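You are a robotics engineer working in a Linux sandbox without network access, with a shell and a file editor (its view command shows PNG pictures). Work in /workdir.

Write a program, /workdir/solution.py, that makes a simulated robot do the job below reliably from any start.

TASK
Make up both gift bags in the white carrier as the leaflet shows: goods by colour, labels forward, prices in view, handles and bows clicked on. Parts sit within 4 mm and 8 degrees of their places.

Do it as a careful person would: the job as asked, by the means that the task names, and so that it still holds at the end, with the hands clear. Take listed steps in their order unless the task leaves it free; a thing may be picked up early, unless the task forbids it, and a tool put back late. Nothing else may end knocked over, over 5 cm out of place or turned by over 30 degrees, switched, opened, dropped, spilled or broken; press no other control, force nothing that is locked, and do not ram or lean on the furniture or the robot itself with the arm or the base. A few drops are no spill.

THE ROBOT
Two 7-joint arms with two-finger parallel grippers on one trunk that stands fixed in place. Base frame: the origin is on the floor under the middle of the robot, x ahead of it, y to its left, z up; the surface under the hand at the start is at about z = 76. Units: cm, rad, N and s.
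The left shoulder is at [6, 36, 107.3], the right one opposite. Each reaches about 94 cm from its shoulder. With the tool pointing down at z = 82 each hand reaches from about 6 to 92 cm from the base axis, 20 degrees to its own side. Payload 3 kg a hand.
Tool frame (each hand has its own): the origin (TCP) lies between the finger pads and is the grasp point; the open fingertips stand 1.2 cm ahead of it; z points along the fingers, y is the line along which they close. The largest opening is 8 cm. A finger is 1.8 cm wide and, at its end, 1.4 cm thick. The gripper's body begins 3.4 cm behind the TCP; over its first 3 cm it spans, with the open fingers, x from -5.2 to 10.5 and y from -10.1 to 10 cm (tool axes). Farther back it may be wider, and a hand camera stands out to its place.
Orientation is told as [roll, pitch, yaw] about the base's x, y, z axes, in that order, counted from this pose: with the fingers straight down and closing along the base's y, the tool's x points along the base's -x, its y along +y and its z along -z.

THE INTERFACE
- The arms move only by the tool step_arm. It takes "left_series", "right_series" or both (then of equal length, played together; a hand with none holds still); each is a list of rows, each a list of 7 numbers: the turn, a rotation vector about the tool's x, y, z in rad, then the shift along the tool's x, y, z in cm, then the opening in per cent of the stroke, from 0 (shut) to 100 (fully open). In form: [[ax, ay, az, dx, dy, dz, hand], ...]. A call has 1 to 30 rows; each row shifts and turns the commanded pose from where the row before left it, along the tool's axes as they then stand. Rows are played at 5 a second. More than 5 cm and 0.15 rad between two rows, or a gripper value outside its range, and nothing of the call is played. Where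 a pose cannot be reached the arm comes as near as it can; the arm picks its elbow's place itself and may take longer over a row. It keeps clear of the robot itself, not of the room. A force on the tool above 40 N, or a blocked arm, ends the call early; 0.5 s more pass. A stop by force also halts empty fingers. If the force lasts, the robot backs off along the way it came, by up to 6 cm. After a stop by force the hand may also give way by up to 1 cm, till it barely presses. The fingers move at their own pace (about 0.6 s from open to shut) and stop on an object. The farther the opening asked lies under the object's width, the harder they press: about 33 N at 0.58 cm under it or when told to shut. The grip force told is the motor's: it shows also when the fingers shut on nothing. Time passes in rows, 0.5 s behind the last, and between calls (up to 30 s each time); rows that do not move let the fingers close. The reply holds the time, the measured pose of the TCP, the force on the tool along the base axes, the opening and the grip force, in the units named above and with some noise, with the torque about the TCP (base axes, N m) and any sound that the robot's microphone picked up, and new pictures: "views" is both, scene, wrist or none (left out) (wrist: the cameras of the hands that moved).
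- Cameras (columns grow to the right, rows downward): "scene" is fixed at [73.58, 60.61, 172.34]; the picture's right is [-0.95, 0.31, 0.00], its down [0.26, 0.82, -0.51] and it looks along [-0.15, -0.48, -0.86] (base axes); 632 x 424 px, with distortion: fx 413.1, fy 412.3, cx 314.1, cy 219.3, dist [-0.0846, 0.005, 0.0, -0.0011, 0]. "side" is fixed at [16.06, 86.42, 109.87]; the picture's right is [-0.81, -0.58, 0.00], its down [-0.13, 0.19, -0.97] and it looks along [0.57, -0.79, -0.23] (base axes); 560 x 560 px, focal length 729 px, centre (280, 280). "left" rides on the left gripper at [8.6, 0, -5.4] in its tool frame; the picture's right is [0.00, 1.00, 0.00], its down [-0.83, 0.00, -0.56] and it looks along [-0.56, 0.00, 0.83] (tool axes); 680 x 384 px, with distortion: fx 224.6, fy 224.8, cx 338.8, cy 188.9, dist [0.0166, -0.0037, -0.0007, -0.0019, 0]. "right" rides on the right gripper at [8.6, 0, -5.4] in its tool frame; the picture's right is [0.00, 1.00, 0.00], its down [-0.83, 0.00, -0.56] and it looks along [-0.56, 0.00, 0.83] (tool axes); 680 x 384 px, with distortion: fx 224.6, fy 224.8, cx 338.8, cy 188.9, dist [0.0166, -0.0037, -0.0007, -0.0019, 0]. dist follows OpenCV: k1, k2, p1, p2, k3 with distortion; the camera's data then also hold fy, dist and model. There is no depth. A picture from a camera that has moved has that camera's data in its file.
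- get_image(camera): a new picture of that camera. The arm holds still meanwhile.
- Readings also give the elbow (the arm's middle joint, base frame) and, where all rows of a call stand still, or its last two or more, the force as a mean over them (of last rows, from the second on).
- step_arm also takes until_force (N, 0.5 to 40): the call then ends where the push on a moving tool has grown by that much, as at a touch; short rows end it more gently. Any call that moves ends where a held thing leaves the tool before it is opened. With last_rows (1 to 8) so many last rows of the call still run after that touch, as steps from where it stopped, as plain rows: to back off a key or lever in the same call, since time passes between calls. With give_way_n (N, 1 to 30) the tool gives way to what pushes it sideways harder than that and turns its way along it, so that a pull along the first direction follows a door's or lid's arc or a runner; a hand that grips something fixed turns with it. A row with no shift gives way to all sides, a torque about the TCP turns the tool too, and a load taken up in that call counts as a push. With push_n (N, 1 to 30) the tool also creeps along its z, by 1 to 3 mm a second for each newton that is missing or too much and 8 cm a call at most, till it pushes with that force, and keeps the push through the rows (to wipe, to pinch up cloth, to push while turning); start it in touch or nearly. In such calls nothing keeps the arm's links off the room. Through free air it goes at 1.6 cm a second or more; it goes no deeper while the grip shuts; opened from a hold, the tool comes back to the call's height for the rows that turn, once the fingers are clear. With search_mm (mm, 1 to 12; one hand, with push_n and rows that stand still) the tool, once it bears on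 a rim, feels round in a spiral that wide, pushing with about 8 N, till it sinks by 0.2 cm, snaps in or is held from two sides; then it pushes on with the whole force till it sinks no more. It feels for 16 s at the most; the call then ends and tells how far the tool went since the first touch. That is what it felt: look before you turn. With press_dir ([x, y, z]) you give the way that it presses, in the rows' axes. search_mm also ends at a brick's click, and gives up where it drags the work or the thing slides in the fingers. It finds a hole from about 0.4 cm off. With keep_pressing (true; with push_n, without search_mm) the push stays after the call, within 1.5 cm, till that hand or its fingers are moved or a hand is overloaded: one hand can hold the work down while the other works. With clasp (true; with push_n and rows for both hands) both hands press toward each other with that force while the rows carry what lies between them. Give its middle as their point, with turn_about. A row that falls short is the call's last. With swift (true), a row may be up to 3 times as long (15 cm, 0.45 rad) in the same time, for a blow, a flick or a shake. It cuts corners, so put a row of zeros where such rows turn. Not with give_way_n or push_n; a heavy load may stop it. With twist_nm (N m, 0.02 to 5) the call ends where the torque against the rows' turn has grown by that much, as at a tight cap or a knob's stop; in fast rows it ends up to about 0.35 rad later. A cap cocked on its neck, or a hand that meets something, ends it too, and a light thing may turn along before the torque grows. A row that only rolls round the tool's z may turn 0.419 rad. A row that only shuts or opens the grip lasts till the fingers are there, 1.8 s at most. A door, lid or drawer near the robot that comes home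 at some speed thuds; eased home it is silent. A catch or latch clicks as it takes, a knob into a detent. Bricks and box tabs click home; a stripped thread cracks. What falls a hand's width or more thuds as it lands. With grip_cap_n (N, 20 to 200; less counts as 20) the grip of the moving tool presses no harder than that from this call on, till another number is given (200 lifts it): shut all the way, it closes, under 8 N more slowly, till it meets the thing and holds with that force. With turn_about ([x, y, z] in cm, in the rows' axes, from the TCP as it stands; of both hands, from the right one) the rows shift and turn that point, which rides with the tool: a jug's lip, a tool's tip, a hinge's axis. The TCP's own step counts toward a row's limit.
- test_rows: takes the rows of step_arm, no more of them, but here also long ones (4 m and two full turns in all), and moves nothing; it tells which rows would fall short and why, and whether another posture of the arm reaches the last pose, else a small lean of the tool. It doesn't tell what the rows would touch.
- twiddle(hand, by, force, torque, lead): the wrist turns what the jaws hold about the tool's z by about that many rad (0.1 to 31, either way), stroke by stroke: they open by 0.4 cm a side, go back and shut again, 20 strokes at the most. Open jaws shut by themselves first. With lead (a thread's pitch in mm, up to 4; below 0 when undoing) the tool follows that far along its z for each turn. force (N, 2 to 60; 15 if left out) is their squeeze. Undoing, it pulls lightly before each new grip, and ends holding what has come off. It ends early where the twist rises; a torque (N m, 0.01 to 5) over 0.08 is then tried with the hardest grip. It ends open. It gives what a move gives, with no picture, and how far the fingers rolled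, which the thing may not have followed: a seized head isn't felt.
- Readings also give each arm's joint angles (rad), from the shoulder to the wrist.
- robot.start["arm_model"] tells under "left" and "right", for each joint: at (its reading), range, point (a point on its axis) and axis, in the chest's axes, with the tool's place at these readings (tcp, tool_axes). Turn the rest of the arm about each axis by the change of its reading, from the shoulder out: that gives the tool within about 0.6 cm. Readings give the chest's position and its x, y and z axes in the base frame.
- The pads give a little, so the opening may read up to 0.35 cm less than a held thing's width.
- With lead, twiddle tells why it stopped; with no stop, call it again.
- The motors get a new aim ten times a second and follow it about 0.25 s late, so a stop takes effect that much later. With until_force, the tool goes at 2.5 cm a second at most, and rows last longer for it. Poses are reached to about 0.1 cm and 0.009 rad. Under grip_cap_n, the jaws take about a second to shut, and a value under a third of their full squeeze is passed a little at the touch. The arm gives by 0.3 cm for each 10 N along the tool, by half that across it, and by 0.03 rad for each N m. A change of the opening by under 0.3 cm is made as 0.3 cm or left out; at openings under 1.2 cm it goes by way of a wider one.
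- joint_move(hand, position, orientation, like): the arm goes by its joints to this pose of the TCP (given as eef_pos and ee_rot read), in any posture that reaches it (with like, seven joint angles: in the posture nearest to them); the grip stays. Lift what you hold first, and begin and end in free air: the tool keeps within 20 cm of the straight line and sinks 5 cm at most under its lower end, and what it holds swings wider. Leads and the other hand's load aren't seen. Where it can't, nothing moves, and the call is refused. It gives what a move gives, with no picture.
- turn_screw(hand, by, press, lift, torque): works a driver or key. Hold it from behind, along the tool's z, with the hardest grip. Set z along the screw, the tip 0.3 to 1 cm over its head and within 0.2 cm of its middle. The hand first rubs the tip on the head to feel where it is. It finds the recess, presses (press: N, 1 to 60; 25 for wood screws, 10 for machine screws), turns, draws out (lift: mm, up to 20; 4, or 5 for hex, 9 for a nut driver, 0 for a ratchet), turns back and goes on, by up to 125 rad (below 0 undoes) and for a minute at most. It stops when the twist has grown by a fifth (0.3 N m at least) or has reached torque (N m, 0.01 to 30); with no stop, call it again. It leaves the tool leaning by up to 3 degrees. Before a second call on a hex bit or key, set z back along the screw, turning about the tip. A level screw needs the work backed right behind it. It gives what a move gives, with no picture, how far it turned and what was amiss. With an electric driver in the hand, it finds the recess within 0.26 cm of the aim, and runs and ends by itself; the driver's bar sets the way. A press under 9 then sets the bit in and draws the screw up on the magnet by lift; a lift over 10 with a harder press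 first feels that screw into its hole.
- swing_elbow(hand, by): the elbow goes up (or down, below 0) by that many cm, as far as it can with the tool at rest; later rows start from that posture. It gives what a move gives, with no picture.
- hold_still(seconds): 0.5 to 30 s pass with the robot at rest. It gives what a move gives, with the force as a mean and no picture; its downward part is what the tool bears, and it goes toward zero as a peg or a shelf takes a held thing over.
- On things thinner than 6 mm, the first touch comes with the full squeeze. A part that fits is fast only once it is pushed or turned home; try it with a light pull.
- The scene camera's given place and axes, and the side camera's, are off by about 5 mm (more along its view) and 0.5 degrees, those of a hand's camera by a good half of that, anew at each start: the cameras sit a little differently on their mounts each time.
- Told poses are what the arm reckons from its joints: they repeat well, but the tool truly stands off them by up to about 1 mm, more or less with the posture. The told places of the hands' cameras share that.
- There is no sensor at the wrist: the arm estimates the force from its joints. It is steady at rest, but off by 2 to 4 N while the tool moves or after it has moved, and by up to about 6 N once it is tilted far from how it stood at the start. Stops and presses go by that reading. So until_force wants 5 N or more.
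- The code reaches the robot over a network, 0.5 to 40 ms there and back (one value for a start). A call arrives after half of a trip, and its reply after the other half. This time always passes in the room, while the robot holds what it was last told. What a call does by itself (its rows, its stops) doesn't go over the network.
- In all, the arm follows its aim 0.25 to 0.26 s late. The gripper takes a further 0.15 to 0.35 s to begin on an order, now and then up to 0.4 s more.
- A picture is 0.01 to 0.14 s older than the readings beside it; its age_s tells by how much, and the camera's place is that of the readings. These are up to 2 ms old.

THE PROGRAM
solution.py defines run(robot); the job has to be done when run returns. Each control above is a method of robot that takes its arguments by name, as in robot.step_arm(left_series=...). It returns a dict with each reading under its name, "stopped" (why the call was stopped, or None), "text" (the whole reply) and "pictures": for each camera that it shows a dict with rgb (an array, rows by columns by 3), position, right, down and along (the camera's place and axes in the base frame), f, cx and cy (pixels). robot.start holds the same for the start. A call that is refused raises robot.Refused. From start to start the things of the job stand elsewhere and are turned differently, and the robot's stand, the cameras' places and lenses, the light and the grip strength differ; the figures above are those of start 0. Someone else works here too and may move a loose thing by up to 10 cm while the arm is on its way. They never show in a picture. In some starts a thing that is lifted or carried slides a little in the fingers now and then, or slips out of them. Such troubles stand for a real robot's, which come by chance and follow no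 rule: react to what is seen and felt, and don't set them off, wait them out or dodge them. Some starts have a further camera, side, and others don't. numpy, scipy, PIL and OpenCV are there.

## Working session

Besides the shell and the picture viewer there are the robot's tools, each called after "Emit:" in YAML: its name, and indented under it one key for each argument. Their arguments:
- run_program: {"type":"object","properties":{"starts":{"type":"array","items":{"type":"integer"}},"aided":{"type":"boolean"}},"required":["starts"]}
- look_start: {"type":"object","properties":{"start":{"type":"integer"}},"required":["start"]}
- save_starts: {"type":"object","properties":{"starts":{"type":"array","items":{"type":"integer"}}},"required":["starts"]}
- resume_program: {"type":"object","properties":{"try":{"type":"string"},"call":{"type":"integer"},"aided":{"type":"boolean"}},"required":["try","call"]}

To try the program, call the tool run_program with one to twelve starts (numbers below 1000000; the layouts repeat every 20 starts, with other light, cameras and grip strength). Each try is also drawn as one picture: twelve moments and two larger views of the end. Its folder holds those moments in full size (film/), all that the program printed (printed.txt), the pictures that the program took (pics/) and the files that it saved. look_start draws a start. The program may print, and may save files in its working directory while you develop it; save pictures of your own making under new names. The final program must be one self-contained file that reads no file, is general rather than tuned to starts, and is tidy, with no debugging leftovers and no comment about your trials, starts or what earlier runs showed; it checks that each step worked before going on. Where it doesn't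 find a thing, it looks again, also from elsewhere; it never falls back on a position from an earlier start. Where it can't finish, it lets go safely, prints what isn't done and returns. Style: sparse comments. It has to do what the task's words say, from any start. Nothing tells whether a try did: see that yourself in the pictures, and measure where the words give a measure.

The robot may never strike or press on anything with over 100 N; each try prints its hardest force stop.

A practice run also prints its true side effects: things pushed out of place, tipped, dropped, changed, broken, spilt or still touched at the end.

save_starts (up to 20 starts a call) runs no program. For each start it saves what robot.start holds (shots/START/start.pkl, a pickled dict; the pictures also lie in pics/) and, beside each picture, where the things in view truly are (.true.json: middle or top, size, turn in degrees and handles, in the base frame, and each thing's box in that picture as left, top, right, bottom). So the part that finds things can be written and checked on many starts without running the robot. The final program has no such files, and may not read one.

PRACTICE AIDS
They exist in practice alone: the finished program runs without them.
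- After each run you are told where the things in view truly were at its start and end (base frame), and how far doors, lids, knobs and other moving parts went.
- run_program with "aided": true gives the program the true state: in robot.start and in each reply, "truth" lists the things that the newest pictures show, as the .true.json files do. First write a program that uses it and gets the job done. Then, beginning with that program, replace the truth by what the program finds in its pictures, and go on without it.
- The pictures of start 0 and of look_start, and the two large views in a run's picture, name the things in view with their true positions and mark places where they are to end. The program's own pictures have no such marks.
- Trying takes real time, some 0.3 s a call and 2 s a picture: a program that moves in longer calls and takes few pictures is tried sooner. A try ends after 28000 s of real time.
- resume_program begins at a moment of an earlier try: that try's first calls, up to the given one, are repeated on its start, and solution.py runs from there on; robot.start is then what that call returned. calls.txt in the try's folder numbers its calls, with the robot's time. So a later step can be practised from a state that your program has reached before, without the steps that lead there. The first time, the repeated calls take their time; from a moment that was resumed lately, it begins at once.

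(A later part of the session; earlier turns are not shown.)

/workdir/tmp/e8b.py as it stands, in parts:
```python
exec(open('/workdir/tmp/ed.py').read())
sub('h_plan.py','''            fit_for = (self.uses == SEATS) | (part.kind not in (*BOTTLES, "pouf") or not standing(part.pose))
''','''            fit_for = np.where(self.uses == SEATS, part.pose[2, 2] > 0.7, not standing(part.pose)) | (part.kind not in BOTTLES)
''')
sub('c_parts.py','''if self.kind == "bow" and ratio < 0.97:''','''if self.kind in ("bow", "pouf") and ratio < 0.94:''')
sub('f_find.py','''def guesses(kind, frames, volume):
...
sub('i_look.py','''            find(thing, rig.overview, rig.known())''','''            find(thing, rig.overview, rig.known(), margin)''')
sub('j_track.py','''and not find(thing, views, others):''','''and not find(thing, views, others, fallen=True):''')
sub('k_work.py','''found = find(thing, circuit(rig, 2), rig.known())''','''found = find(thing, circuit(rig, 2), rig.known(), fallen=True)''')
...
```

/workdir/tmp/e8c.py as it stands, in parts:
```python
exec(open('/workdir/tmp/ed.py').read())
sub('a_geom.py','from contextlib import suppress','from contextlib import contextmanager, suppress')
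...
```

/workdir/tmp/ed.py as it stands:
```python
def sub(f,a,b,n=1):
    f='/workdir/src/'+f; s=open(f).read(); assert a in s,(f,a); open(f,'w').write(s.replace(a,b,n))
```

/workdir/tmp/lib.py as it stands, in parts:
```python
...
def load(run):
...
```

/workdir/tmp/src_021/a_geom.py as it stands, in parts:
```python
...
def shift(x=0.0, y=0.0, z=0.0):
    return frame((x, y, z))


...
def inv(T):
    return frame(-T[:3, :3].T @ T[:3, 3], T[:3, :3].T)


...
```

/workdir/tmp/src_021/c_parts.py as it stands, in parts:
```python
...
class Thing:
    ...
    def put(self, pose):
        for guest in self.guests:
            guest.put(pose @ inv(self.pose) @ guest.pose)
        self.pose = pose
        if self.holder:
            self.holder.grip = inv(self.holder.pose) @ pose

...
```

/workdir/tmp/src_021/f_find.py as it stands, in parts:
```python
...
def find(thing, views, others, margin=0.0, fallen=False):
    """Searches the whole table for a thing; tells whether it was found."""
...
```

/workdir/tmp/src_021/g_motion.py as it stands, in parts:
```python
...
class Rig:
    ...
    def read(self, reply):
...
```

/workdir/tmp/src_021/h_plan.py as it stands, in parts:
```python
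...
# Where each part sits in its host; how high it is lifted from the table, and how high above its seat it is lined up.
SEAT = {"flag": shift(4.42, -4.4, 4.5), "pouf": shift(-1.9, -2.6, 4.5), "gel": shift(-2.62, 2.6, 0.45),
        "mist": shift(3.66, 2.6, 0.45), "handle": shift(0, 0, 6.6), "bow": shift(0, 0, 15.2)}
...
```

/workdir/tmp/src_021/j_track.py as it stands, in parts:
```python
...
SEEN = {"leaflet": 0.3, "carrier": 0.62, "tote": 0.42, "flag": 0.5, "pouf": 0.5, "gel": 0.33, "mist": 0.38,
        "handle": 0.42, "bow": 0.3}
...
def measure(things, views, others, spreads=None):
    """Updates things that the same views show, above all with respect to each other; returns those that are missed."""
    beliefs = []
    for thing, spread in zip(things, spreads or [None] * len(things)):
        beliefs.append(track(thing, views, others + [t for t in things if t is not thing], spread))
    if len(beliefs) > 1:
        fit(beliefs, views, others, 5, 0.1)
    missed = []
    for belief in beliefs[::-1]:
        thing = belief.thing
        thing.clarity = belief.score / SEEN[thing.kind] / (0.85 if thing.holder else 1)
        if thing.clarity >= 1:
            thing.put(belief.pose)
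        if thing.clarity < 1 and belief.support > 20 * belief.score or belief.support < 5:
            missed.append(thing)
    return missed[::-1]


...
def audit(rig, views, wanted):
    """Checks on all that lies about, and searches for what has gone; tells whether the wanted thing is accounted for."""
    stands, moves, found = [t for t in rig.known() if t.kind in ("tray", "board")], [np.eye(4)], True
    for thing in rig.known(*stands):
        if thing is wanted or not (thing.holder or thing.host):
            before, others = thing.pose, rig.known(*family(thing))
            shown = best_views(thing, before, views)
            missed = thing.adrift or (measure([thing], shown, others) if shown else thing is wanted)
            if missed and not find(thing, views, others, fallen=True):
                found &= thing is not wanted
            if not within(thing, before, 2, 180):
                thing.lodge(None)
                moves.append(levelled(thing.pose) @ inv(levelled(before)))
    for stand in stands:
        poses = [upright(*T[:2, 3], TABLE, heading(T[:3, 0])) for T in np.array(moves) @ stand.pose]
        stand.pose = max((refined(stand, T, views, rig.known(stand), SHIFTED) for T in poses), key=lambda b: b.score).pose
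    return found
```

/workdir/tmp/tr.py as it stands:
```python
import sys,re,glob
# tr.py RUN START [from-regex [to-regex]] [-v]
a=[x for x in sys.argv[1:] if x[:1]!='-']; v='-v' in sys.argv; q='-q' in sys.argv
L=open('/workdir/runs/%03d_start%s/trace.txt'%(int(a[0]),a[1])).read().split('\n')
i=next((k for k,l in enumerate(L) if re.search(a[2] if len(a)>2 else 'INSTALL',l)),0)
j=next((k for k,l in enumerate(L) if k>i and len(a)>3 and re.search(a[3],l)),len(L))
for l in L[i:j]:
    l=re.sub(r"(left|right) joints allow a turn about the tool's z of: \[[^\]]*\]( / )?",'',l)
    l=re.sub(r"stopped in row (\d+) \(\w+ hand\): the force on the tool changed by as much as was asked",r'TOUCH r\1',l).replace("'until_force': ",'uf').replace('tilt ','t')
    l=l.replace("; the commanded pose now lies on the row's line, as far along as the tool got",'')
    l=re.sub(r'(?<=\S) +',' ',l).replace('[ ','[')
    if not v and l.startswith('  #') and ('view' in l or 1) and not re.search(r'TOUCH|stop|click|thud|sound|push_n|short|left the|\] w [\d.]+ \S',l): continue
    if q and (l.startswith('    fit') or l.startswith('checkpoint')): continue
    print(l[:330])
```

View /workdir/tmp/o.png

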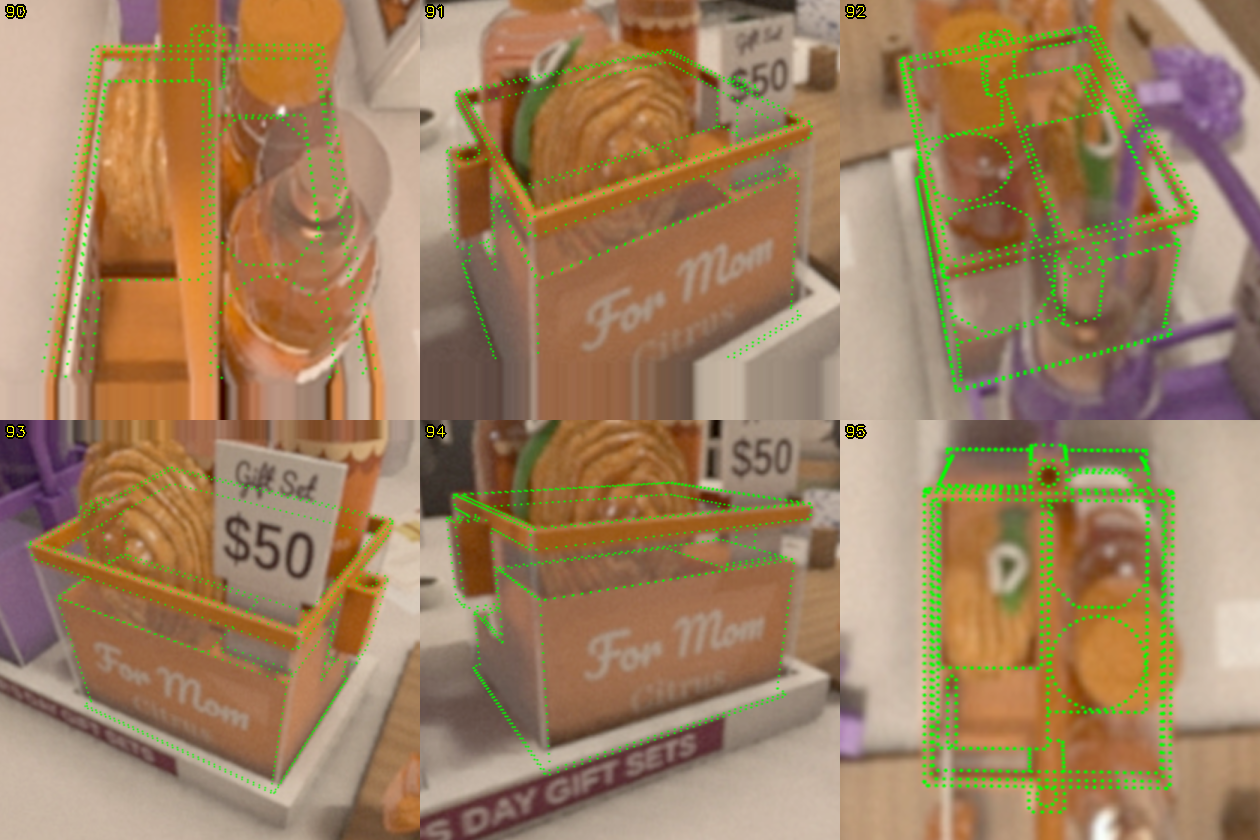

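```bash
cd /workdir && cat src/d_sight.py && cat tmp/lib.py
```

```text
# ---------------------------------------------------------------- pictures

def ramp(x, low, high):
    return np.clip((x - low) / (high - low), 0, 1)


def tint(rgb, colour):
    """How surely white-balanced pixels have this colour, from 0 to 1."""
    r, g, b = np.moveaxis(np.log(np.maximum(rgb, 0) + 0.03), -1, 0)
    if colour == "purple":
        return ramp(b - g, 0.08, 0.3) * ramp(b - r, -0.15, 0.0)
    return ramp(r - b, 0.55, 1.0) * ramp(g - b, 0.05, 0.2) * ramp(r - g, 0.2, 0.35)


def sample(image, pixels):
    flat = pixels.reshape(-1, pixels.shape[-2], 2).astype(np.float32)
    values = cv2.remap(image, flat, None, cv2.INTER_LINEAR, borderMode=cv2.BORDER_REPLICATE)
    return values.reshape(pixels.shape[:-1] + image.shape[2:])


class Lens:
    """What is learnt about one hand camera: how it truly sits, and what white looks like to it."""

    def __init__(self):
        self.fix, self.white = np.eye(4), np.array([200, 180, 160], np.float32)


class View:
    """An undistorted picture, with the bodies (shape, frame) of the robot that stood in the way."""

    def __init__(self, picture, lens, screens):
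        self.K = np.array([[picture["f"], 0, picture["cx"]], [0, picture.get("fy", picture["f"]), picture["cy"]], [0, 0, 1]])
        self.size = np.array(picture["rgb"].shape[1::-1])
        maps = cv2.initUndistortRectifyMap(self.K, np.array(picture.get("dist", np.zeros(5))), None, self.K,
                                           tuple(self.size), cv2.CV_32FC1)
        self.raw = cv2.remap(picture["rgb"], *maps, cv2.INTER_CUBIC, borderMode=cv2.BORDER_REPLICATE)
        U, _, V = np.linalg.svd(np.array([picture["right"], picture["down"], picture["along"]]).T)
        self.told, self.lens, self.screens = frame(picture["position"], U @ V), lens, screens

    @property
    def pose(self):
        return self.told @ self.lens.fix

    @property
    def rgb(self):
        return self.raw / self.lens.white

    @property
    def pale(self):
        return np.minimum.reduce(cv2.split(self.rgb))

    def project(self, points):
        local = apply(inv(self.pose), points)
        return local[..., :2] / np.maximum(local[..., 2:], 1e-3) * np.diag(self.K)[:2] + self.K[:2, 2]

    def rays(self, pixels):
        return unit(np.concatenate([(pixels - self.K[:2, 2]) / np.diag(self.K)[:2], np.ones_like(pixels[..., :1])], -1))

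    def shows(self, points, bodies=(), grow=0.15):
        pixels = self.project(points)
        shown = ((pixels > 4) & (pixels < self.size - (5, 26))).all(1)
        for shape, T in (*self.screens, *bodies):
            if shown.any():
                shown[shown] = ~shape.hides(T, self.pose[:3, 3], points[shown], grow)
        return shown


# ---------------------------------------------------------------- fitting shapes to pictures

def outline(shape, T, eye):
    """The edges of a shape that show from the eye: points, tangents, inward hints, looks, and which bound it."""
    e = shape.edges
    toward = apply(inv(T), eye) - e[:, :3]
    one, other = (toward * e[:, 6:9]).sum(1) > 0, (toward * e[:, 9:12]).sum(1) > 0
    bend = (e[:, 6:9] * e[:, 9:12]).sum(1)
    keep = (one != other) | (one & other & ((bend < 0.5) | (bend > 0.99995)))
    keep[keep] = ~shape.hides(T, eye, apply(T, e[keep, :3]), -0.03)
    e, R = e[keep], T[:3, :3].T
    return apply(T, e[:, :3]), e[:, 3:6] @ R, -(e[:, 6:9] + e[:, 9:12]) @ R, e[:, 12], (one != other)[keep]


def edge_cues(thing, T, view, bodies, reach):
    """For each edge point in view: the picture's normal there, and where and how strongly edges lie along it."""
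    points, tangents, inward, looks, bounding = outline(thing.shape, T, view.pose[:3, 3])
    pixels = view.project(points)
    along = view.project(points + 0.01 * tangents) - pixels
    keep = view.shows(points, bodies) & (np.linalg.norm(along, axis=1) > 1e-4 * view.K[0, 0] / 3)
    if keep.sum() < 3:
        return None
    points, pixels, along, looks, bounding = points[keep], pixels[keep], unit(along[keep]), looks[keep], bounding[keep]
    normals = along[:, ::-1] * (1, -1)
    inward = view.project(points + 0.01 * inward[keep]) - pixels
    normals *= np.where((normals * inward).sum(1, keepdims=True) > 0, -1, 1)
    steps = np.arange(-reach - 3, reach + 4.0)
    grid, rgb = pixels[:, None] + steps[:, None] * normals[:, None], view.rgb
    profile = sum(sample(rgb, grid + k * along[:, None]) for k in (-1.5, 0, 1.5)) / 3
    slope = np.linalg.norm(profile[:, 3:-1] - profile[:, 1:-3], axis=2)
    before, here, after = slope[:, :-2], slope[:, 1:-1], slope[:, 2:]
    peak = (here > before) & (here >= after)
    offsets = steps[3:-3] + 0.5 * (after - before) / np.maximum(2 * here - before - after, 1e-6) * peak
    contrast = here / (profile[:, 3:-3].mean(2) + 0.25)
    weights = peak * contrast ** 2 / (contrast ** 2 + 0.08 ** 2)
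    if thing.colour and (looks == TINT).any():
        own = tint(profile, thing.colour)
        inside, outside = own[:, 1:-5], own[:, 6:]
        gate = np.where(bounding[:, None], inside * (1 - 0.7 * outside), np.minimum(inside, outside) * 0.6)
        weights *= np.where(looks[:, None] == TINT, gate, 0.6)
    return points, pixels, normals, offsets, weights


def adjoint(T, centre):
    """Maps a small motion in the frame T to one in world axes about the centre."""
    R, A = T[:3, :3], np.zeros((6, 6))
    A[:3, :3], A[3:, 3:], A[:3, 3:] = R, R, np.cross(T[:3, 3] - centre, R.T).T
    return A


class Belief:
    """A frame that a thing is tied to, and how far (cm, degrees) it may be off along and about that frame's axes."""

    def __init__(self, thing, anchor, spread, start=None):
        self.thing, self.anchor, self.spread = thing, anchor, np.array(spread) * ([1] * 3 + [np.pi / 180] * 3)
        self.prior = self.pose = thing.pose if start is None else start
        self.score = self.support = 0.0


def fit(beliefs, views, others=(), reach=12, play=0.04):
    """Moves the beliefs, and each camera a little, till the things' edges and prints meet those in the views."""
    centre, n = beliefs[0].thing.middle, len(beliefs)
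    about = lambda x: shift(*centre) @ twist(x) @ shift(*-centre)
    drift = np.zeros((len(views), 6))
    for blur in [b for b in (reach / 2.5, reach / 6) if b > 1.5] + [1.2]:
        cues = []
        for i, belief in enumerate(beliefs):
            bodies = [(t.shape, t.pose) for t in others] + [(b.thing.shape, b.pose) for b in beliefs if b is not belief]
            for j, view in enumerate(views):
                T = about(-drift[j]) @ belief.pose
                for cue in (edge_cues(belief.thing, T, view, bodies, int(2.5 * blur + 1)),
                            *(p.cues(T, view, bodies, 2.5 * blur + 1) for p in belief.thing.prints)):
                    if cue is not None:
                        cues.append((i, j, apply(inv(T), cue[0]), *cue[1:]))
        for sigma in blur * np.array([1, 1, 0.85, 0.7, 0.6, 0.5]):
            H, g, tally = np.zeros((6 * (n + len(views)),) * 2), np.zeros(6 * (n + len(views))), np.zeros((n, 2))
            for i, j, local, pixels, normals, offsets, weights in cues:
                view, points = views[j], apply(about(-drift[j]) @ beliefs[i].pose, local)
                now, C = view.project(points), view.pose
                miss = offsets - ((now - pixels) * normals).sum(1, keepdims=True)
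                odds = weights * np.exp(-0.5 * (miss / sigma) ** 2)
                total = odds.sum(1)
                trust, miss = total / (total + 0.1), (odds * miss).sum(1) / (total + 1e-9)
                pull = np.c_[normals * view.K[0, 0], -(normals * (now - view.K[:2, 2])).sum(1)] @ C[:3, :3].T
                pull /= ((points - C[:3, 3]) @ C[:3, 2])[:, None]
                J = np.c_[pull, np.cross(points - centre, pull)]
                w = trust * min(1, 120 / len(points)) / (0.7 + 0.3 * sigma) ** 2
                rows = np.r_[6 * i:6 * i + 6, 6 * (n + j):6 * (n + j) + 6]
                J = np.c_[J, -J]
                H[np.ix_(rows, rows)] += J.T @ (J * w[:, None])
                g[rows] += J.T @ (w * miss)
                tally[i] += np.minimum(total / 0.25, 1).sum(), len(points)
            ties = [(b.anchor, b.spread, shift(*-centre) @ b.pose @ inv(b.prior) @ shift(*centre)) for b in beliefs]
            ties += [(v.pose, np.array([play] * 3 + [0.001] * 3), twist(x)) for v, x in zip(views, drift)]
            for k, (anchor, spread, gone) in enumerate(ties):
                W = np.linalg.inv(adjoint(anchor, centre)) / spread[:, None]
                H[6 * k:6 * k + 6, 6 * k:6 * k + 6] += W.T @ W
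                g[6 * k:6 * k + 6] -= W.T @ W @ np.r_[gone[:3, 3], rotvec(gone)]
            step = np.linalg.solve(H, g).reshape(-1, 6)
            drift += step[n:]
            for belief, x, (met, seen) in zip(beliefs, step, tally):
                belief.pose, belief.score, belief.support = about(x) @ belief.pose, met / max(seen, 10), met
    return drift
import pickle,sys,time,glob,os
sys.path.insert(0,'/workdir/tmp')
from mont import mont
for _f in sorted(glob.glob('/workdir/src/[a-m]_*.py')): exec(compile(open(_f).read(),_f,'exec'))
np.set_printoptions(precision=2,suppress=True,linewidth=170)
def bright(a,g=0.7): return np.clip((a/255.)**g*255,0,255).astype(np.uint8)
def oldviews(S):
    out=[]
    for s in S:
        L=Lens(); sc=[(fingers(round(s['w'],1)),s['T'])]
        if 'poses' in s:
            o='left' if s['hand']=='right' else 'right'; sc+=[(fingers(round(s['widths'][o],1)),s['poses'][o]),(PALM,s['poses'][o])]
        v=View(s['pic'],L,sc); L.fix=inv(v.told)@s['C']; L.white=np.float32({'left':(195,162,140),'right':(190,176,160)}[s['hand']]); v.tag=s['tag']; out.append(v)
    return out
def overlay(v,items,z=2,others=(),crop=True,size=None,text=''):
    im=cv2.resize(bright(v.raw[...,::-1]),None,fx=z,fy=z,interpolation=cv2.INTER_CUBIC); U=[]
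    for k,(sh,T) in enumerate(items):
        P=outline(sh,T,v.pose[:3,3])[0]
        if len(P): P=P[v.shows(P,[b for j,b in enumerate(items) if j!=k]+list(others))]
        for u in (v.project(P)+.5)*z-.5: cv2.circle(im,(int(round(u[0]*8)),int(round(u[1]*8))),6,[(0,255,0),(255,255,0),(0,0,255)][min(k,1)],-1,cv2.LINE_AA,3)
        if k==0: U=v.project(apply(T,sh.corners))*z
    if crop:
        lo,hi=np.clip(U.min(0),0,v.size*z),np.clip(U.max(0),0,v.size*z); c=(lo+hi)/2; r=int(max((hi-lo).max()/2*1.15,40))
        im=cv2.getRectSubPix(im,(2*r,2*r),(float(c[0]),float(c[1])))
        im=cv2.resize(im,(size or 480,)*2,interpolation=cv2.INTER_AREA if 2*r>(size or 480) else cv2.INTER_CUBIC)
    if v.pose[2,1]>-0.05: im=cv2.rotate(im,cv2.ROTATE_180)
    if text: cv2.putText(im,text,(5,16),0,0.5,(0,0,0),3); cv2.putText(im,text,(5,16),0,0.5,(0,255,255),1)
    return im
def rect(v,T,plane,lim,ppc=40,grid=1,label=''):
    ax,val=plane; u=np.arange(lim[0],lim[1],1/ppc); w=np.arange(lim[3],lim[2],-1/ppc); U,V=np.meshgrid(u,w)
    P=np.stack({'z':[U,V,0*U+val],'y':[U,0*U+val,V],'x':[0*U+val,U,V]}[ax],-1)
    px=v.project(apply(T,P)).astype(np.float32)
    o=bright(cv2.remap(v.raw,px[...,0],px[...,1],cv2.INTER_CUBIC))[...,::-1].copy()
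    for a in np.arange(np.ceil(lim[0]),lim[1],grid):
        for b in np.arange(np.ceil(lim[2]),lim[3],grid):
            cv2.drawMarker(o,(int(round((a-lim[0])*ppc)),int(round((lim[3]-b)*ppc))),(0,255,0) if a and b else (255,255,0),cv2.MARKER_CROSS,5,1)
        cv2.putText(o,'%g'%a,(int((a-lim[0])*ppc)-5,12),0,0.4,(255,0,0),1)
    for b in np.arange(np.ceil(lim[2]),lim[3],grid): cv2.putText(o,'%g'%b,(0,int((lim[3]-b)*ppc)+4),0,0.4,(255,0,0),1)
    cv2.putText(o,label+' %s=%g'%plane,(25,30),0,0.55,(0,0,0),2)
    return o
def p6(T): return np.r_[T[:3,3],Rotation.from_matrix(T[:3,:3]).as_euler('xyz',degrees=True)]
from truth import things as _things
NAMES={'gift tote':'tote','rose pouf':'pouf','shower gel':'gel','body mist':'mist','tote handle':'handle','clip bow':'bow','price flag':'flag','bag carrier':'carrier','bag leaflet':'leaflet'}
def from_truth(ts):
    out=[]
    for t in ts:
        k=[v for n,v in NAMES.items() if n in t['name']]
        if not k: continue
        k=k[0]; c={'purple':'purple','violet':'purple','orange':'orange','citrus':'orange'}.get(t['name'].split()[0])
        if k=='leaflet': continue
        T=upright(*t['centre'],t['yaw'])@turn(EX,t['tilt'] if k!='flag' else -t['tilt'])@shift(0,0,-t['size'][2]/2)
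        out.append(Thing(k,c,T))
    return out
OFFS={0:(0,0),1:(0,0),2:(5,5),3:(5,5),4:(0,0),5:(-5,-5),6:(0,10),7:(5,0),8:(5,5),9:(0,0),10:(5,0),11:(0,5),12:(5,5),13:(0,5),14:(5,-10),15:(-5,5),16:(5,-10),17:(0,-5),18:(0,-10),19:(-5,10)}
def load(run):
    run=glob.glob('/workdir/runs/%03d_*'%run)[0] if isinstance(run,int) else run
    V=[]; lenses={}
    for k,s in enumerate(pickle.load(open(run+'/log.pkl','rb'))):
        h=s['hand']; o='left' if h=='right' else 'right'
        if h not in lenses: lenses[h]=Lens(); lenses[h].fix,lenses[h].white=s['lens']
        sc=[(fingers(round(s['widths'][h],1)),s['poses'][h]),(fingers(round(s['widths'][o],1)),s['poses'][o]),(PALM,s['poses'][o])]
        v=View(dict(s['pic'],rgb=cv2.imdecode(s['png'],1)),lenses[h],sc); v.tag,v.id,v.hand,v.log=s['tag'],k,h,s; del s['png']
        v.things=[Thing(*t) for t in s['things'] if t[0] in SHAPES]; V.append(v)
    return V
def upr(v,txt=True):
    a=bright(v.raw[...,::-1]).copy()
    if v.pose[2,1]>-0.05: a=cv2.rotate(a,cv2.ROTATE_180)
    if txt: cv2.putText(a,f"{v.id} {v.hand[0]} {v.tag}",(10,20),0,0.7,(0,255,0),2)
    return a
def get(v,name): return [t for t in v.things if t.name==name][0]
def truths(V):
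    seen={}
    for v in V:
        for t in v.log['truth'] or []: seen[t['name'],tuple(t['centre'])]=t
    return list(seen.values())
def rig_at(V,k):
    """a Rig (no robot) as it stood at view k"""
    s=V[k].log; rig=Rig.__new__(Rig); rig.robot=None; rig.overview=V[:16]; rig.things=V[k].things
    rig.left,rig.right=rig.arms=[Arm(h) for h in HANDS]; rig.left.other,rig.right.other=rig.right,rig.left
    for a in rig.arms:
        a.aim=a.pose=s['poses'][a.name]; a.joints=s['joints'][a.name]; a.width=a.opening=s['widths'][a.name]; a.lens=[v for v in V if v.hand==a.name][0].lens
    survey_table(rig)
    return rig
def hold(rig,arm,part): arm.load,part.holder=part,arm; part.put(part.pose)
def sheet(ims,cols,f='/workdir/tmp/o.png'):
    h=max(i.shape[0] for i in ims); w=max(i.shape[1] for i in ims); rows=-(-len(ims)//cols); S=np.zeros((rows*h,cols*w,3),np.uint8)
    for k,i in enumerate(ims): S[k//cols*h:k//cols*h+i.shape[0],k%cols*w:k%cols*w+i.shape[1]]=i
    cv2.imwrite(f,S)
```

```bash
cd /workdir && cat > tmp/scores.py <<'EOF'
import re,glob,sys,numpy as np,collections
D=collections.defaultdict(list)
for run in sys.argv[1:]:
  for f in glob.glob(f'/workdir/runs/{run}_*/trace.txt'):
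    ctx=''
    for l in open(f):
        if not l.startswith('  '): ctx=l.strip()
        m=re.match(r'\s+fit (\[.*?\]) (.*?) s([\d./]+) n(\d+) d .* err \[(.*?)\] yaw (\S+)',l)
        if not m: continue
        name=m[2]; kind=name.split()[-1]; s=float(m[3].split('/')[-1]); n=int(m[4]); e=np.linalg.norm([float(x) for x in m[5].split()]); nv=len(m[1].split(','))
        act=[w for w in ('fetch','seat','rest','hand_over','verify','seek','inspect') if w in ctx.split()]; act=act[0] if act else '?'
        own=ctx.startswith(name)
        D[kind,'own' if own else 'host',act if own else ''].append((s,n,e,nv,f.split('/')[-2]))
for k in sorted(D):
    a=D[k]; good=np.array([x[0] for x in a if x[2]<0.6 and x[1]>=20]); bad=sorted([x[0] for x in a if x[2]>1.2 and x[1]>=5],reverse=True)
    if len(good)>3: print(k,len(good),'good low',np.sort(good)[:5],'med %.2f'%np.median(good),'| bad',len(bad),bad[:6])
EOF
python tmp/scores.py 018 019 021
```

```text
('bow', 'host', '') 30 good low [0.5  0.56 0.57 0.57 0.57] med 0.63 | bad 2 [0.28, 0.08]
('bow', 'own', 'fetch') 75 good low [0.44 0.45 0.45 0.47 0.49] med 0.58 | bad 0 []
('bow', 'own', 'hand_over') 98 good low [0.09 0.11 0.12 0.12 0.12] med 0.47 | bad 0 []
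('bow', 'own', 'inspect') 8 good low [0.35 0.43 0.44 0.5  0.53] med 0.52 | bad 0 []
('bow', 'own', 'seat') 64 good low [0.38 0.41 0.42 0.43 0.44] med 0.51 | bad 0 []
('bow', 'own', 'verify') 53 good low [0.39 0.42 0.44 0.45 0.46] med 0.52 | bad 0 []
('carrier', 'host', '') 132 good low [0.72 0.72 0.75 0.76 0.76] med 0.89 | bad 1 [0.41]
('flag', 'host', '') 10 good low [0.87 0.91 0.92 0.92 0.94] med 0.94 | bad 0 []
('flag', 'own', 'fetch') 57 good low [0.89 0.91 0.91 0.93 0.93] med 0.97 | bad 0 []
('flag', 'own', 'hand_over') 4 good low [0.89 0.91 0.93 0.96] med 0.92 | bad 0 []
('flag', 'own', 'seat') 57 good low [0.84 0.86 0.88 0.89 0.89] med 0.93 | bad 0 []
('flag', 'own', 'verify') 56 good low [0.81 0.86 0.88 0.88 0.88] med 0.94 | bad 0 []
('gel', 'host', '') 20 good low [0.5  0.52 0.54 0.56 0.57] med 0.61 | bad 0 []
('gel', 'own', 'fetch') 63 good low [0.22 0.23 0.34 0.35 0.38] med 0.58 | bad 1 [0.39]
('gel', 'own', 'rest') 10 good low [0.52 0.53 0.56 0.56 0.56] med 0.56 | bad 0 []
('gel', 'own', 'seat') 58 good low [0.5  0.52 0.52 0.52 0.53] med 0.60 | bad 0 []
('gel', 'own', 'verify') 59 good low [0.5  0.51 0.53 0.54 0.54] med 0.63 | bad 0 []
('handle', 'host', '') 143 good low [0.52 0.53 0.53 0.54 0.56] med 0.73 | bad 0 []
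('handle', 'own', 'fetch') 56 good low [0.58 0.59 0.6  0.61 0.64] med 0.76 | bad 0 []
('handle', 'own', 'hand_over') 95 good low [0.57 0.6  0.61 0.62 0.63] med 0.82 | bad 0 []
('handle', 'own', 'seat') 55 good low [0.72 0.73 0.74 0.75 0.75] med 0.82 | bad 0 []
('handle', 'own', 'verify') 54 good low [0.59 0.61 0.63 0.63 0.64] med 0.74 | bad 0 []
('mist', 'host', '') 23 good low [0.49 0.53 0.56 0.6  0.61] med 0.64 | bad 2 [0.36, 0.35]
('mist', 'own', 'fetch') 66 good low [0.28 0.36 0.36 0.39 0.4 ] med 0.55 | bad 1 [0.17]
('mist', 'own', 'rest') 20 good low [0.13 0.17 0.27 0.37 0.37] med 0.49 | bad 0 []
('mist', 'own', 'seat') 59 good low [0.2  0.52 0.54 0.57 0.58] med 0.66 | bad 0 []
('mist', 'own', 'seek') 22 good low [0.56 0.59 0.6  0.63 0.63] med 0.66 | bad 2 [0.16, 0.15]
('mist', 'own', 'verify') 58 good low [0.52 0.54 0.56 0.57 0.57] med 0.64 | bad 0 []
('pouf', 'host', '') 11 good low [0.73 0.83 0.84 0.86 0.88] med 0.88 | bad 0 []
('pouf', 'own', 'fetch') 62 good low [0.39 0.45 0.51 0.54 0.57] med 0.72 | bad 0 []
('pouf', 'own', 'inspect') 13 good low [0.63 0.64 0.67 0.69 0.7 ] med 0.70 | bad 0 []
('pouf', 'own', 'rest') 4 good low [0.76 0.76 0.79 0.84] med 0.78 | bad 0 []
('pouf', 'own', 'seat') 59 good low [0.5  0.5  0.58 0.6  0.61] med 0.71 | bad 0 []
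('pouf', 'own', 'seek') 11 good low [0.78 0.78 0.79 0.8  0.84] med 0.85 | bad 5 [0.25, 0.25, 0.21, 0.13, 0.1]
('pouf', 'own', 'verify') 58 good low [0.58 0.6  0.62 0.63 0.66] med 0.73 | bad 0 []
('tote', 'host', '') 575 good low [0.39 0.45 0.46 0.46 0.48] med 0.64 | bad 0 []
('tote', 'own', 'fetch') 56 good low [0.48 0.64 0.64 0.65 0.65] med 0.70 | bad 4 [0.37, 0.11, 0.1, 0.07]
('tote', 'own', 'seat') 58 good low [0.41 0.41 0.43 0.43 0.44] med 0.56 | bad 0 []
('tote', 'own', 'seek') 4 good low [0.34 0.39 0.67 0.68] med 0.53 | bad 6 [0.38, 0.36, 0.22, 0.2, 0.14, 0.14]
('tote', 'own', 'verify') 56 good low [0.49 0.51 0.53 0.54 0.54] med 0.63 | bad 0 []
```

```bash
cd /workdir && cat > tmp/ends.py <<'EOF'
import pickle,glob,sys,numpy as np,collections,os
W={'shower gel':(2.6,2.62,4.2),'body mist':(2.6,-3.66,5.4),'rose pouf':(-2.6,1.9,4.4),'price flag':(-4.4,-4.42,4.5),'tote handle':(0,0,10.1),'clip bow':(0,0,20.5)}
E=collections.defaultdict(list)
for run in sys.argv[1:]:
  for d in sorted(glob.glob(f'/workdir/runs/{run}_*')):
    if 'Both bags' not in open(d+'/printed.txt').read(): continue
    L=pickle.load(open(d+'/log.pkl','rb')); last={}
    for s in L:
        for t in s['truth'] or []:
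            k=t['name']
            if 'flag' in k:
                if abs(t['centre'][2]-86.2)>.5: continue
                k+=str(t['centre'][1]>last['white bag carrier']['centre'][1]-3)
            last[k]=t
    for c,names in (('purple',('purple','violet','price flagTrue')),('orange',('orange','citrus','price flagFalse'))):
        T=last[c+' gift tote']; a=np.radians(T['yaw']+90); R=np.array([[np.cos(a),np.sin(a),0],[-np.sin(a),np.cos(a),0],[0,0,1]])
        for k,t in last.items():
            for w,goal in W.items():
                if w in k and k.startswith(names) and 'empty' not in k:
                    e=R@(np.array(t['centre'])-T['centre'])-goal
                    if np.linalg.norm(e)<1.5: E[w].append((*e,(t['yaw']-T['yaw']+180)%360-180,t['tilt'] or 0,os.path.basename(d)+c[0]))
for w,a in E.items():
    A=np.array([x[:5] for x in a],float); n=np.linalg.norm(A[:,:3],axis=1)
    print(w,len(a),'mean',A.mean(0).round(2),'sd',A.std(0).round(2)); print('    worst',[(a[i][5],round(n[i],2),A[i,:3].round(2).tolist()) for i in np.argsort(-n)[:3]],'yaw',np.sort(np.abs(A[:,3]))[-4:],'tilt',np.sort(A[:,4])[-4:])
EOF
python tmp/ends.py 018 019 021
```

```text
shower gel 46 mean [ 0.04  0.06  0.   -0.2   0.  ] sd [0.08 0.12 0.   1.93 0.  ]
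    worst [('021_start128o', np.float64(0.28), [-0.15, 0.24, 0.0]), ('018_start65o', np.float64(0.28), [0.0, 0.28, 0.0]), ('019_start97p', np.float64(0.28), [-0.0, 0.28, 0.0])] yaw [3. 4. 4. 4.] tilt [0. 0. 0. 0.]
body mist 46 mean [-0.05 -0.02 -0.   -0.09  0.  ] sd [0.09 0.07 0.   1.38 0.  ]
    worst [('021_start121o', np.float64(0.24), [0.2, -0.14, -0.0]), ('021_start120p', np.float64(0.21), [0.1, -0.19, -0.0]), ('018_start60p', np.float64(0.19), [-0.19, 0.03, -0.0])] yaw [2. 3. 3. 4.] tilt [0. 0. 0. 0.]
rose pouf 46 mean [ 0.1   0.01 -0.   -0.46  0.  ] sd [0.08 0.1  0.   1.19 0.  ]
    worst [('018_start79p', np.float64(0.4), [0.0, 0.4, -0.0]), ('021_start125p', np.float64(0.36), [0.3, -0.2, -0.0]), ('018_start65o', np.float64(0.28), [0.2, 0.2, -0.0])] yaw [2. 2. 2. 3.] tilt [0. 0. 0. 0.]
tote handle 46 mean [ 0.01 -0.   -0.    0.07  0.  ] sd [0.02 0.   0.   0.44 0.  ]
    worst [('021_start122p', np.float64(0.1), [0.1, 0.0, -0.0]), ('019_start97p', np.float64(0.1), [0.1, 0.0, -0.0]), ('021_start127p', np.float64(0.1), [0.1, -0.01, -0.0])] yaw [1. 1. 1. 1.] tilt [0. 0. 0. 0.]
clip bow 46 mean [-0.02  0.    0.    0.59  0.  ] sd [0.04 0.01 0.   1.39 0.  ]
    worst [('018_start65o', np.float64(0.14), [-0.1, 0.1, 0.0]), ('019_start82o', np.float64(0.1), [-0.1, 0.0, 0.0]), ('019_start87p', np.float64(0.1), [-0.1, 0.01, 0.0])] yaw [2. 3. 3. 3.] tilt [0. 0. 0. 0.]
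price flag 46 mean [-0.08  0.02  0.   -0.09  3.33] sd [0.21 0.07 0.   0.28 1.12]
    worst [('018_start60o', np.float64(0.37), [-0.33, 0.16, 0.0]), ('019_start94p', np.float64(0.35), [-0.35, -0.05, 0.0]), ('019_start82o', np.float64(0.32), [-0.3, 0.12, 0.0])] yaw [1. 1. 1. 1.] tilt [4. 4. 4. 4.]
```

```bash
cd /workdir && python - <<'EOF'
import json,glob
print(open('start0/pics/000_scene.json').read()[:600])
f=sorted(glob.glob('shots/0/**/*.true.json',recursive=True)); print(f[:3])
d=json.load(open(f[0])); print(str(d)[:900])
EOF
python tmp/tr.py 021 123 'ORANGE BOW' -q | cut -c1-190 | head -70
```

```text
{"position": [73.58, 60.61, 172.34], "right": [-0.9521, 0.3057, 0.0], "down": [0.2636, 0.8212, -0.5061], "along": [-0.1547, -0.4819, -0.8625], "f": 413.1, "cx": 314.1, "cy": 219.3, "fy": 412.3, "dist": [-0.0846, 0.005, 0.0, -0.0011, 0], "model": "radial", "age_s": 0.036}
['shots/0/pics/000_left.true.json', 'shots/0/pics/000_right.true.json', 'shots/0/pics/000_scene.true.json']
{'time_s': 0.0, 'things': [{'name': 'white bag carrier', 'centre': [72.5, -0.7, 77.2], 'size': [33.0, 13.2, 2.4], 'yaw': -87.0, 'tilt': 0, 'foot_top_z': [76.0, 78.4], 'box': [96, 181, 310, 252]}, {'name': 'purple gift tote', 'centre': [77.4, 37.7, 81.5], 'size': [15.6, 10.8, 9.5], 'yaw': -90.0, 'tilt': 0, 'foot_top_z': [76.8, 86.3], 'box': [383, 216, 490, 298]}, {'name': 'violet shower gel', 'centre': [61.8, -42.9, 85.3], 'size': [6.6, 4.5, 17.0], 'yaw': -90.0, 'tilt': 0, 'foot_top_z': [76.8, 93.8]}, {'name': 'violet body mist', 'centre': [86.1, -17.3, 85.7], 'size': [4.5, 4.5, 19.4], 'yaw': 94.0, 'tilt': 0, 'foot_top_z': [76.0, 95.4], 'box': [64, 255, 171, 364]}, {'name': 'purple rose pouf', 'centre': [61.1, 22.7, 81.4], 'size': [6.7, 4.1, 9.2], 'yaw': -90.0, 'tilt': 0, 'foot_top_z': [76.8, 86.0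], 'box': [320, 156, 372, 205]}, {'name': 'price flag', 'centre': [75.7, 22.0, 81.5], 'size':
ORANGE BOW INSTALL
 orange bow inspect
    find orange bow True s0.44 [73.94 -20.84 76.74|1.4 0.6 86.7] err [0.03 -0. -0.06] yaw 0.7 t1.6/0
 orange bow fetch right pass c8.2 w3.8 [-0.23 0.00 5.47|180.0 15.0 180.0]
 orange bow hand_over right pass c7.7 w3.8 [-0.28 -0.00 5.61|-179.7 14.9 -179.8]
 orange bow hand_over left pass c3.4 w1.8 [0.08 0.11 0.04|1.8 68.5 -89.0]
   !! hand_over Astray the orange bow is not where it was
 orange bow hand_over left pass c3.4 w1.8 [0.08 0.11 0.04|1.8 68.5 -89.0]
 orange bow seat
 orange bow seat
  #689 1477.3 r 7 {uf6} [77.67 -4.98 104.83] F [0.5 0.2 -0.1] w 3.34 TOUCH r7
   height 0.85
  #693 1482.1 r 7 {uf6} [77.79 -4.94 104.85] F [-0.3 0.8 0.3] w 3.34 TOUCH r7
   height 0.87
  #697 1486.7 r 7 {uf6} [77.41 -4.94 105.19] F [-1.1 -1.2 -0.9] w 3.34 TOUCH r6
   height 1.21
  #701 1491.6 r 7 {uf6} [77.66 -4.93 104.97] F [0.2 0. 0.1] w 3.34 TOUCH r6
   height 0.99
  #706 1498.6 r 8 {uf6} [77.67 -4.9 103.98] F [0.4 0.7 -1. ] w 3.34 heard: snap / TOUCH r7
   height 0.00
 orange bow verify
 = orange bow [-0.23 -0.05 0.02|1.6 1.5 1.0] True real 2340s
```

View /workdir/runs/021_start125/film.png

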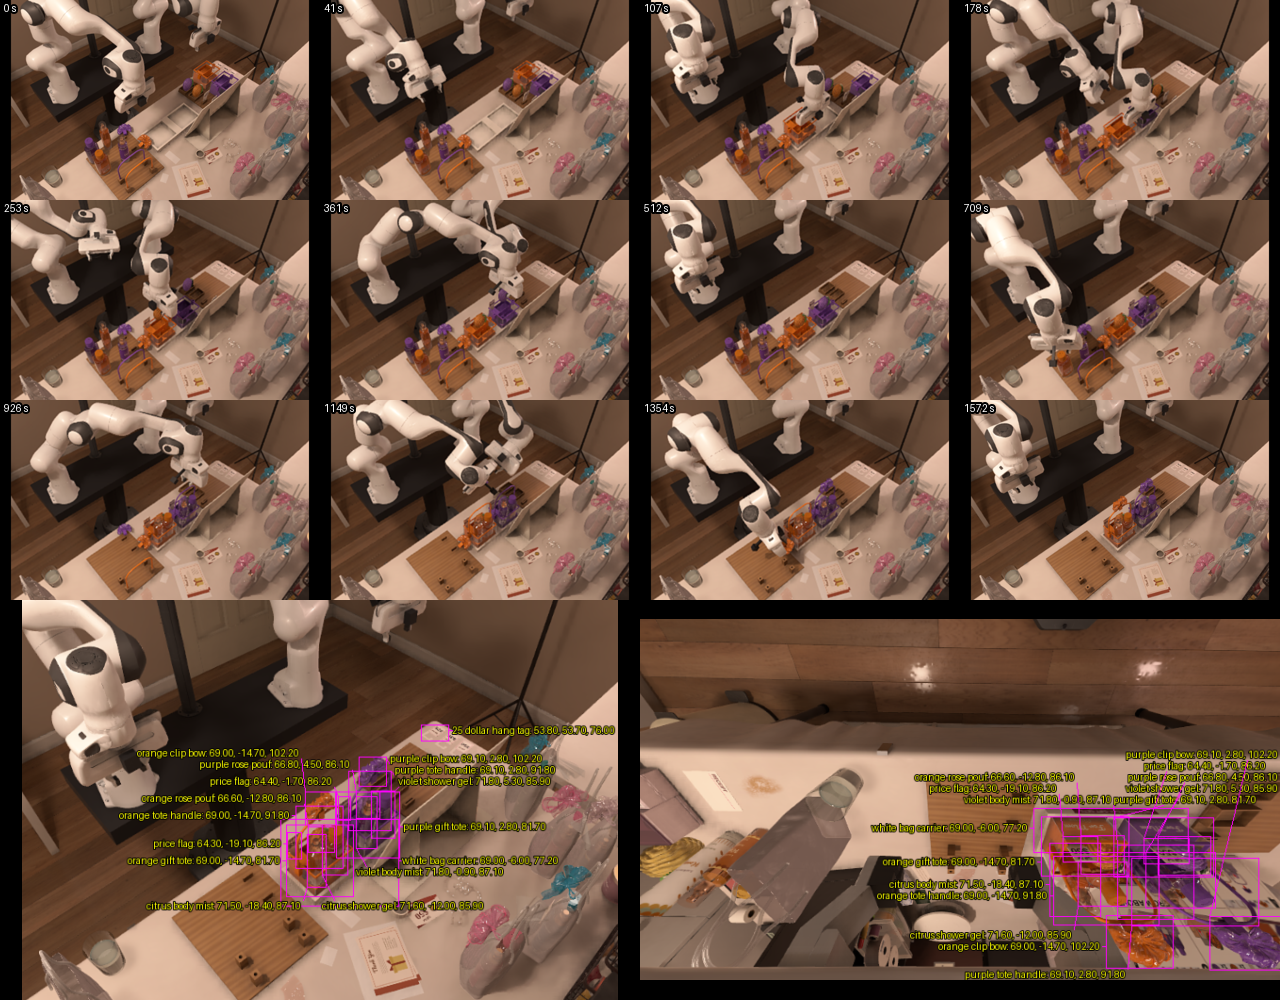

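```bash
cd /workdir && cat tmp/ed.py && python - <<'EOF'
exec(open('/workdir/tmp/ed.py').read())
sub('c_parts.py','''            guest.put(pose @ inv(self.pose) @ guest.pose)''','''            guest.put(pose @ (guest.seat if self.pose is None or guest.pose is None else inv(self.pose) @ guest.pose))''')
sub('j_track.py','''        thing.clarity = belief.score / SEEN[thing.kind] / (0.85 if thing.holder else 1)''','''        crowded = thing.kind == "tote" and len(thing.guests) > 1
        thing.clarity = belief.score / SEEN[thing.kind] / (0.85 if thing.holder else 0.75 if crowded else 1)''')
sub('j_track.py','''            if missed and not find(thing, views, others, fallen=True):
                found &= thing is not wanted''','''            if missed and not find(thing, views, others, fallen=True) and thing is wanted:
                found = bool(shown) and not thing.adrift and thing.clarity > 0.7''')
sub('h_plan.py','shift(-1.9, -2.6, 4.5)','shift(-1.9, -2.68, 4.5)')
EOF
grep -n -B7 -A3 "slipped out" runs/021_start125/trace.txt | cut -c1-200; python tmp/hist.py 021 125 | grep -v tape | cut -c1-170; python tmp/slides.py 021 | tail -20
```

```text
def sub(f,a,b,n=1):
    f='/workdir/src/'+f; s=open(f).read(); assert a in s,(f,a); open(f,'w').write(s.replace(a,b,n))
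786-  #564 1248.1 r 3  [ 64.16 -27.85  82.8 ] F [-1.4 -1.5  0.3] w 7.07 
787-  #565 1250.2 r 8 {'until_force': 7} [ 64.85 -27.    79.97] F [-1.4 -1.6 -0.1] w 7.07 
788-  #566 1251.9 r 6 {'until_force': 6} [ 65.3  -26.49  78.6 ] F [-2.  -0.3  0.1] w 7.07 
789-  #567 1253.5 r 2  [ 65.31 -26.51  78.62] F [-2.1 -0.3 -0.5] w 0.96 stopped in row 2 (right hand): the held thing left the tool; the commanded pose is now the measured one
790-  #568 1255.0 r 5  [ 65.3  -26.55  81.62] F [-2.4 -0.9 -2.2] w 0.0 
791-  #569 1256.5 r 2  [ 65.3  -26.55  81.61] F [-2.4 -0.9 -2.3] w 7.1 
792-  #570 1258.2 r 6  [ 63.86 -28.36  87.17] F [-1.2 -0.4 -0.9] w 7.1 
793:   !! fetch Astray the orange bow slipped out of the hand
794- orange bow seek
795-  #571 1261.2 r 12  [ 39.98 -44.01 112.  ] F [ 0.1 -0.7 -0.8] w 7.1 
796-  #572 1264.4 r 12  [ 60.7  -26.23  95.65] F [-0.2 -0.4 -1.7] w 7.99 
021_start120 purple mist seat -0.07 -0.01 -1.79|0.3 1.7 6.9
021_start121 purple tote seat -0.02 0.26 -0.51|4.7 -0.0 0.0
021_start122 
021_start123 
021_start124 
021_start125 purple pouf seat -0.07 0.03 -0.09|1.2 5.2 -9.3; purple pouf seat -0.03 -0.03 -0.85|2.2 -0.1 -3.5
021_start126 purple handle seat -0.09 -0.05 -1.14|-0.6 -0.2 -0.0
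021_start127 
021_start128 
021_start129 
021_start130 
021_start131 
```

```bash
cd /workdir && grep -n -B16 -A30 "left the tool" runs/021_start125/trace.txt | head -60 | cut -c1-190; grep -c . runs/021_start125/trace.txt
```

```text
382-    fit [68, 69] purple tote s0.72/0.70/0.72 n633 d [0.07 -0.04 0.06|0.0 -0.0 -0.3] err [0.07 0.07 0.1 ] yaw -0.0 tilt 0.1/0 
383- = purple gel [-0.51 0.06 -0.04|0.1 2.3 -1.3] True real 1045s
384-ORANGE GEL INSTALL
385-checkpoint 265
386- orange gel fetch right seat c0.8 w3.6 [0.00 0.00 15.40|180.0 0.0 30.0]
387-  #266 570.2 r 18  [ 40.02 -44.05 112.13] F [ 0.2  0.6 -1.2] w 5.85 
388-  #267 576.1 l 27  [ 39.93  43.79 112.23] F [-0.3  1.2 -0.3] w 7.99 
389-  #268 580.9 r 21  [ 66.09 -47.79  98.17] F [-0.2 -1.6 -0.8] w 5.85 
390-  #269 view 70 r
391-    fit [70] orange gel s0.39 n64 d [-0.03 -0.17 0.01|0.0 0.0 -0.1] err [-0.    0.12 -0.07] yaw 5.4 tilt 0.8/0 
392-  #270 582.0 r 3  [ 65.95 -47.8   96.69] F [ 0.   0.4 -0.1] w 5.85 
393-  #271 584.1 r 8 {'until_force': 7} [ 65.96 -47.63  93.54] F [-0.4 -0.3  0.3] w 5.85 
394-  #272 585.8 r 6 {'until_force': 6} [ 65.92 -47.66  92.2 ] F [-1.1  0.5 -1.2] w 5.85 
395-  #273 587.6 r 2  [ 65.93 -47.65  92.21] F [-0.7  0.9 -1.1] w 3.59 
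396-  #274 588.9 r 4  [ 65.92 -47.72  94.68] F [-0.8 -0.1 -5.8] w 3.59 
397- orange gel seat
398:  #275 590.8 r 24  [ 67.51 -47.34 107.86] F [-1.2 -0.3 -0.2] w 0.0 stopped in row 5 (right hand): the held thing left the tool; the commanded pose is now the measured one
399:   !! seat Trouble stopped in row 5 (right hand): the held thing left the tool; the commanded pose is now the measured one
400-  #276 592.0 r 3  [ 67.53 -47.34 107.85] F [-0.9 -0.5 -0.1] w 0.0 
401-  #277 593.7 r 2  [ 67.53 -47.33 107.85] F [-0.9 -0.5 -0.1] w 5.85 
402-  #278 595.4 r 6  [ 67.5  -47.41 113.89] F [ 0.8 -1.1 -0.9] w 5.85 
403- orange gel seek
404-  #279 599.7 r 19  [ 40.02 -43.98 111.95] F [ 0.5  0.  -0.2] w 5.85 
405-  #280 602.0 r 8  [ 55.41 -43.88 102.82] F [ 0.2  0.2 -1.1] w 7.99 
406-  #281 view 71 r
407-  #282 608.5 r 29  [ 73.96 -58.16 102.78] F [-0.3 -0.7 -0.4] w 7.99 
408-  #283 view 72 r
409-  #284 614.9 r 28  [ 48.26 -58.37  93.4 ] F [-0.2 -0.7  0.1] w 7.99 
410-  #285 view 73 r
411-  #286 621.7 r 30  [ 67.7  -24.91  97.45] F [-0.4 -1.7 -2.2] w 7.99 
412-  #287 622.4 r 1  [ 67.69 -24.91  97.48] F [-0.6 -1.7 -2.1] w 7.99 
413-  #288 view 74 r
414-  #289 628.3 r 26  [ 79.9  -50.42 102.86] F [-1.2 -0.5 -1.3] w 7.99 
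415-  #290 view 75 r
416-  #291 634.9 r 30  [ 40.64 -44.07 112.42] F [-1.3 -0.2 -0.4] w 7.99 
417-  #292 635.6 r 1  [ 40.13 -43.94 111.99] F [-0.7  0.1 -0.4] w 7.99 
418-  #293 638.0 l 9  [ 51.88  46.24 102.73] F [-0.7 -0.3  2. ] w 7.99 
419-  #294 view 76 l
420-  #295 640.3 l 9  [ 66.24  40.52 105.74] F [-1.6  0.9  0.9] w 7.99 
421-  #296 view 77 l
422-  #297 644.1 l 16  [47.12 26.44 99.62] F [-0.4  1.4  0.2] w 7.99 
423-  #298 view 78 l
424-  #299 647.9 l 16  [ 71.22  24.9  105.88] F [-0.5  2.3 -0.5] w 7.99 
425-  #300 view 79 l
426-  #301 651.4 l 15  [ 53.63  10.35 101.74] F [-0.1  2.4  1.1] w 7.99 
427-  #302 view 80 l
428-  #303 654.4 l 12  [ 68.26   8.05 103.95] F [-1.2  0.9  0.6] w 7.99 
429-  #304 view 81 l
--
773-  #555 1220.0 r 5  [ 76.81 -26.54  91.26] F [-0.2 -0.4 -1.5] w 7.96 
774-  #556 view 147 r
775-  #557 1225.0 r 21  [ 64.07 -29.9   86.47] F [-0.1  0.6 -0.6] w 7.96 
776-  #558 view 148 r
777-  #559 1231.9 r 30  [ 55.96 -21.07  83.58] F [-1.7 -2.4 -1.4] w 7.96 
778-  #560 view 149 r
779-    find orange bow False s0.51   err [ 0.03  0.09 -0.03] yaw 1.3 tilt 61.5/61
780-    fit [145, 146, 147, 148, 149] orange bow s0.55/0.53 n421 d [0.06 -0.03 -0.05|1.4 -0.5 -3.1] err [-0.02  0.06 -0.08] yaw -0.7 tilt 62.9/61 
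781- orange bow fetch right rest c15.0 w5.4 [2.03 0.74 1.13|105.0 60.0 0.0]
782-  #561 1246.1 r 30  [ 63.59 -28.46  84.21] F [-2.2 -0.4  0.6] w 7.07 
783-  #562 1247.0 r 2  [ 63.6  -28.44  84.26] F [-2.2 -0.4  0.6] w 7.07 
952
```

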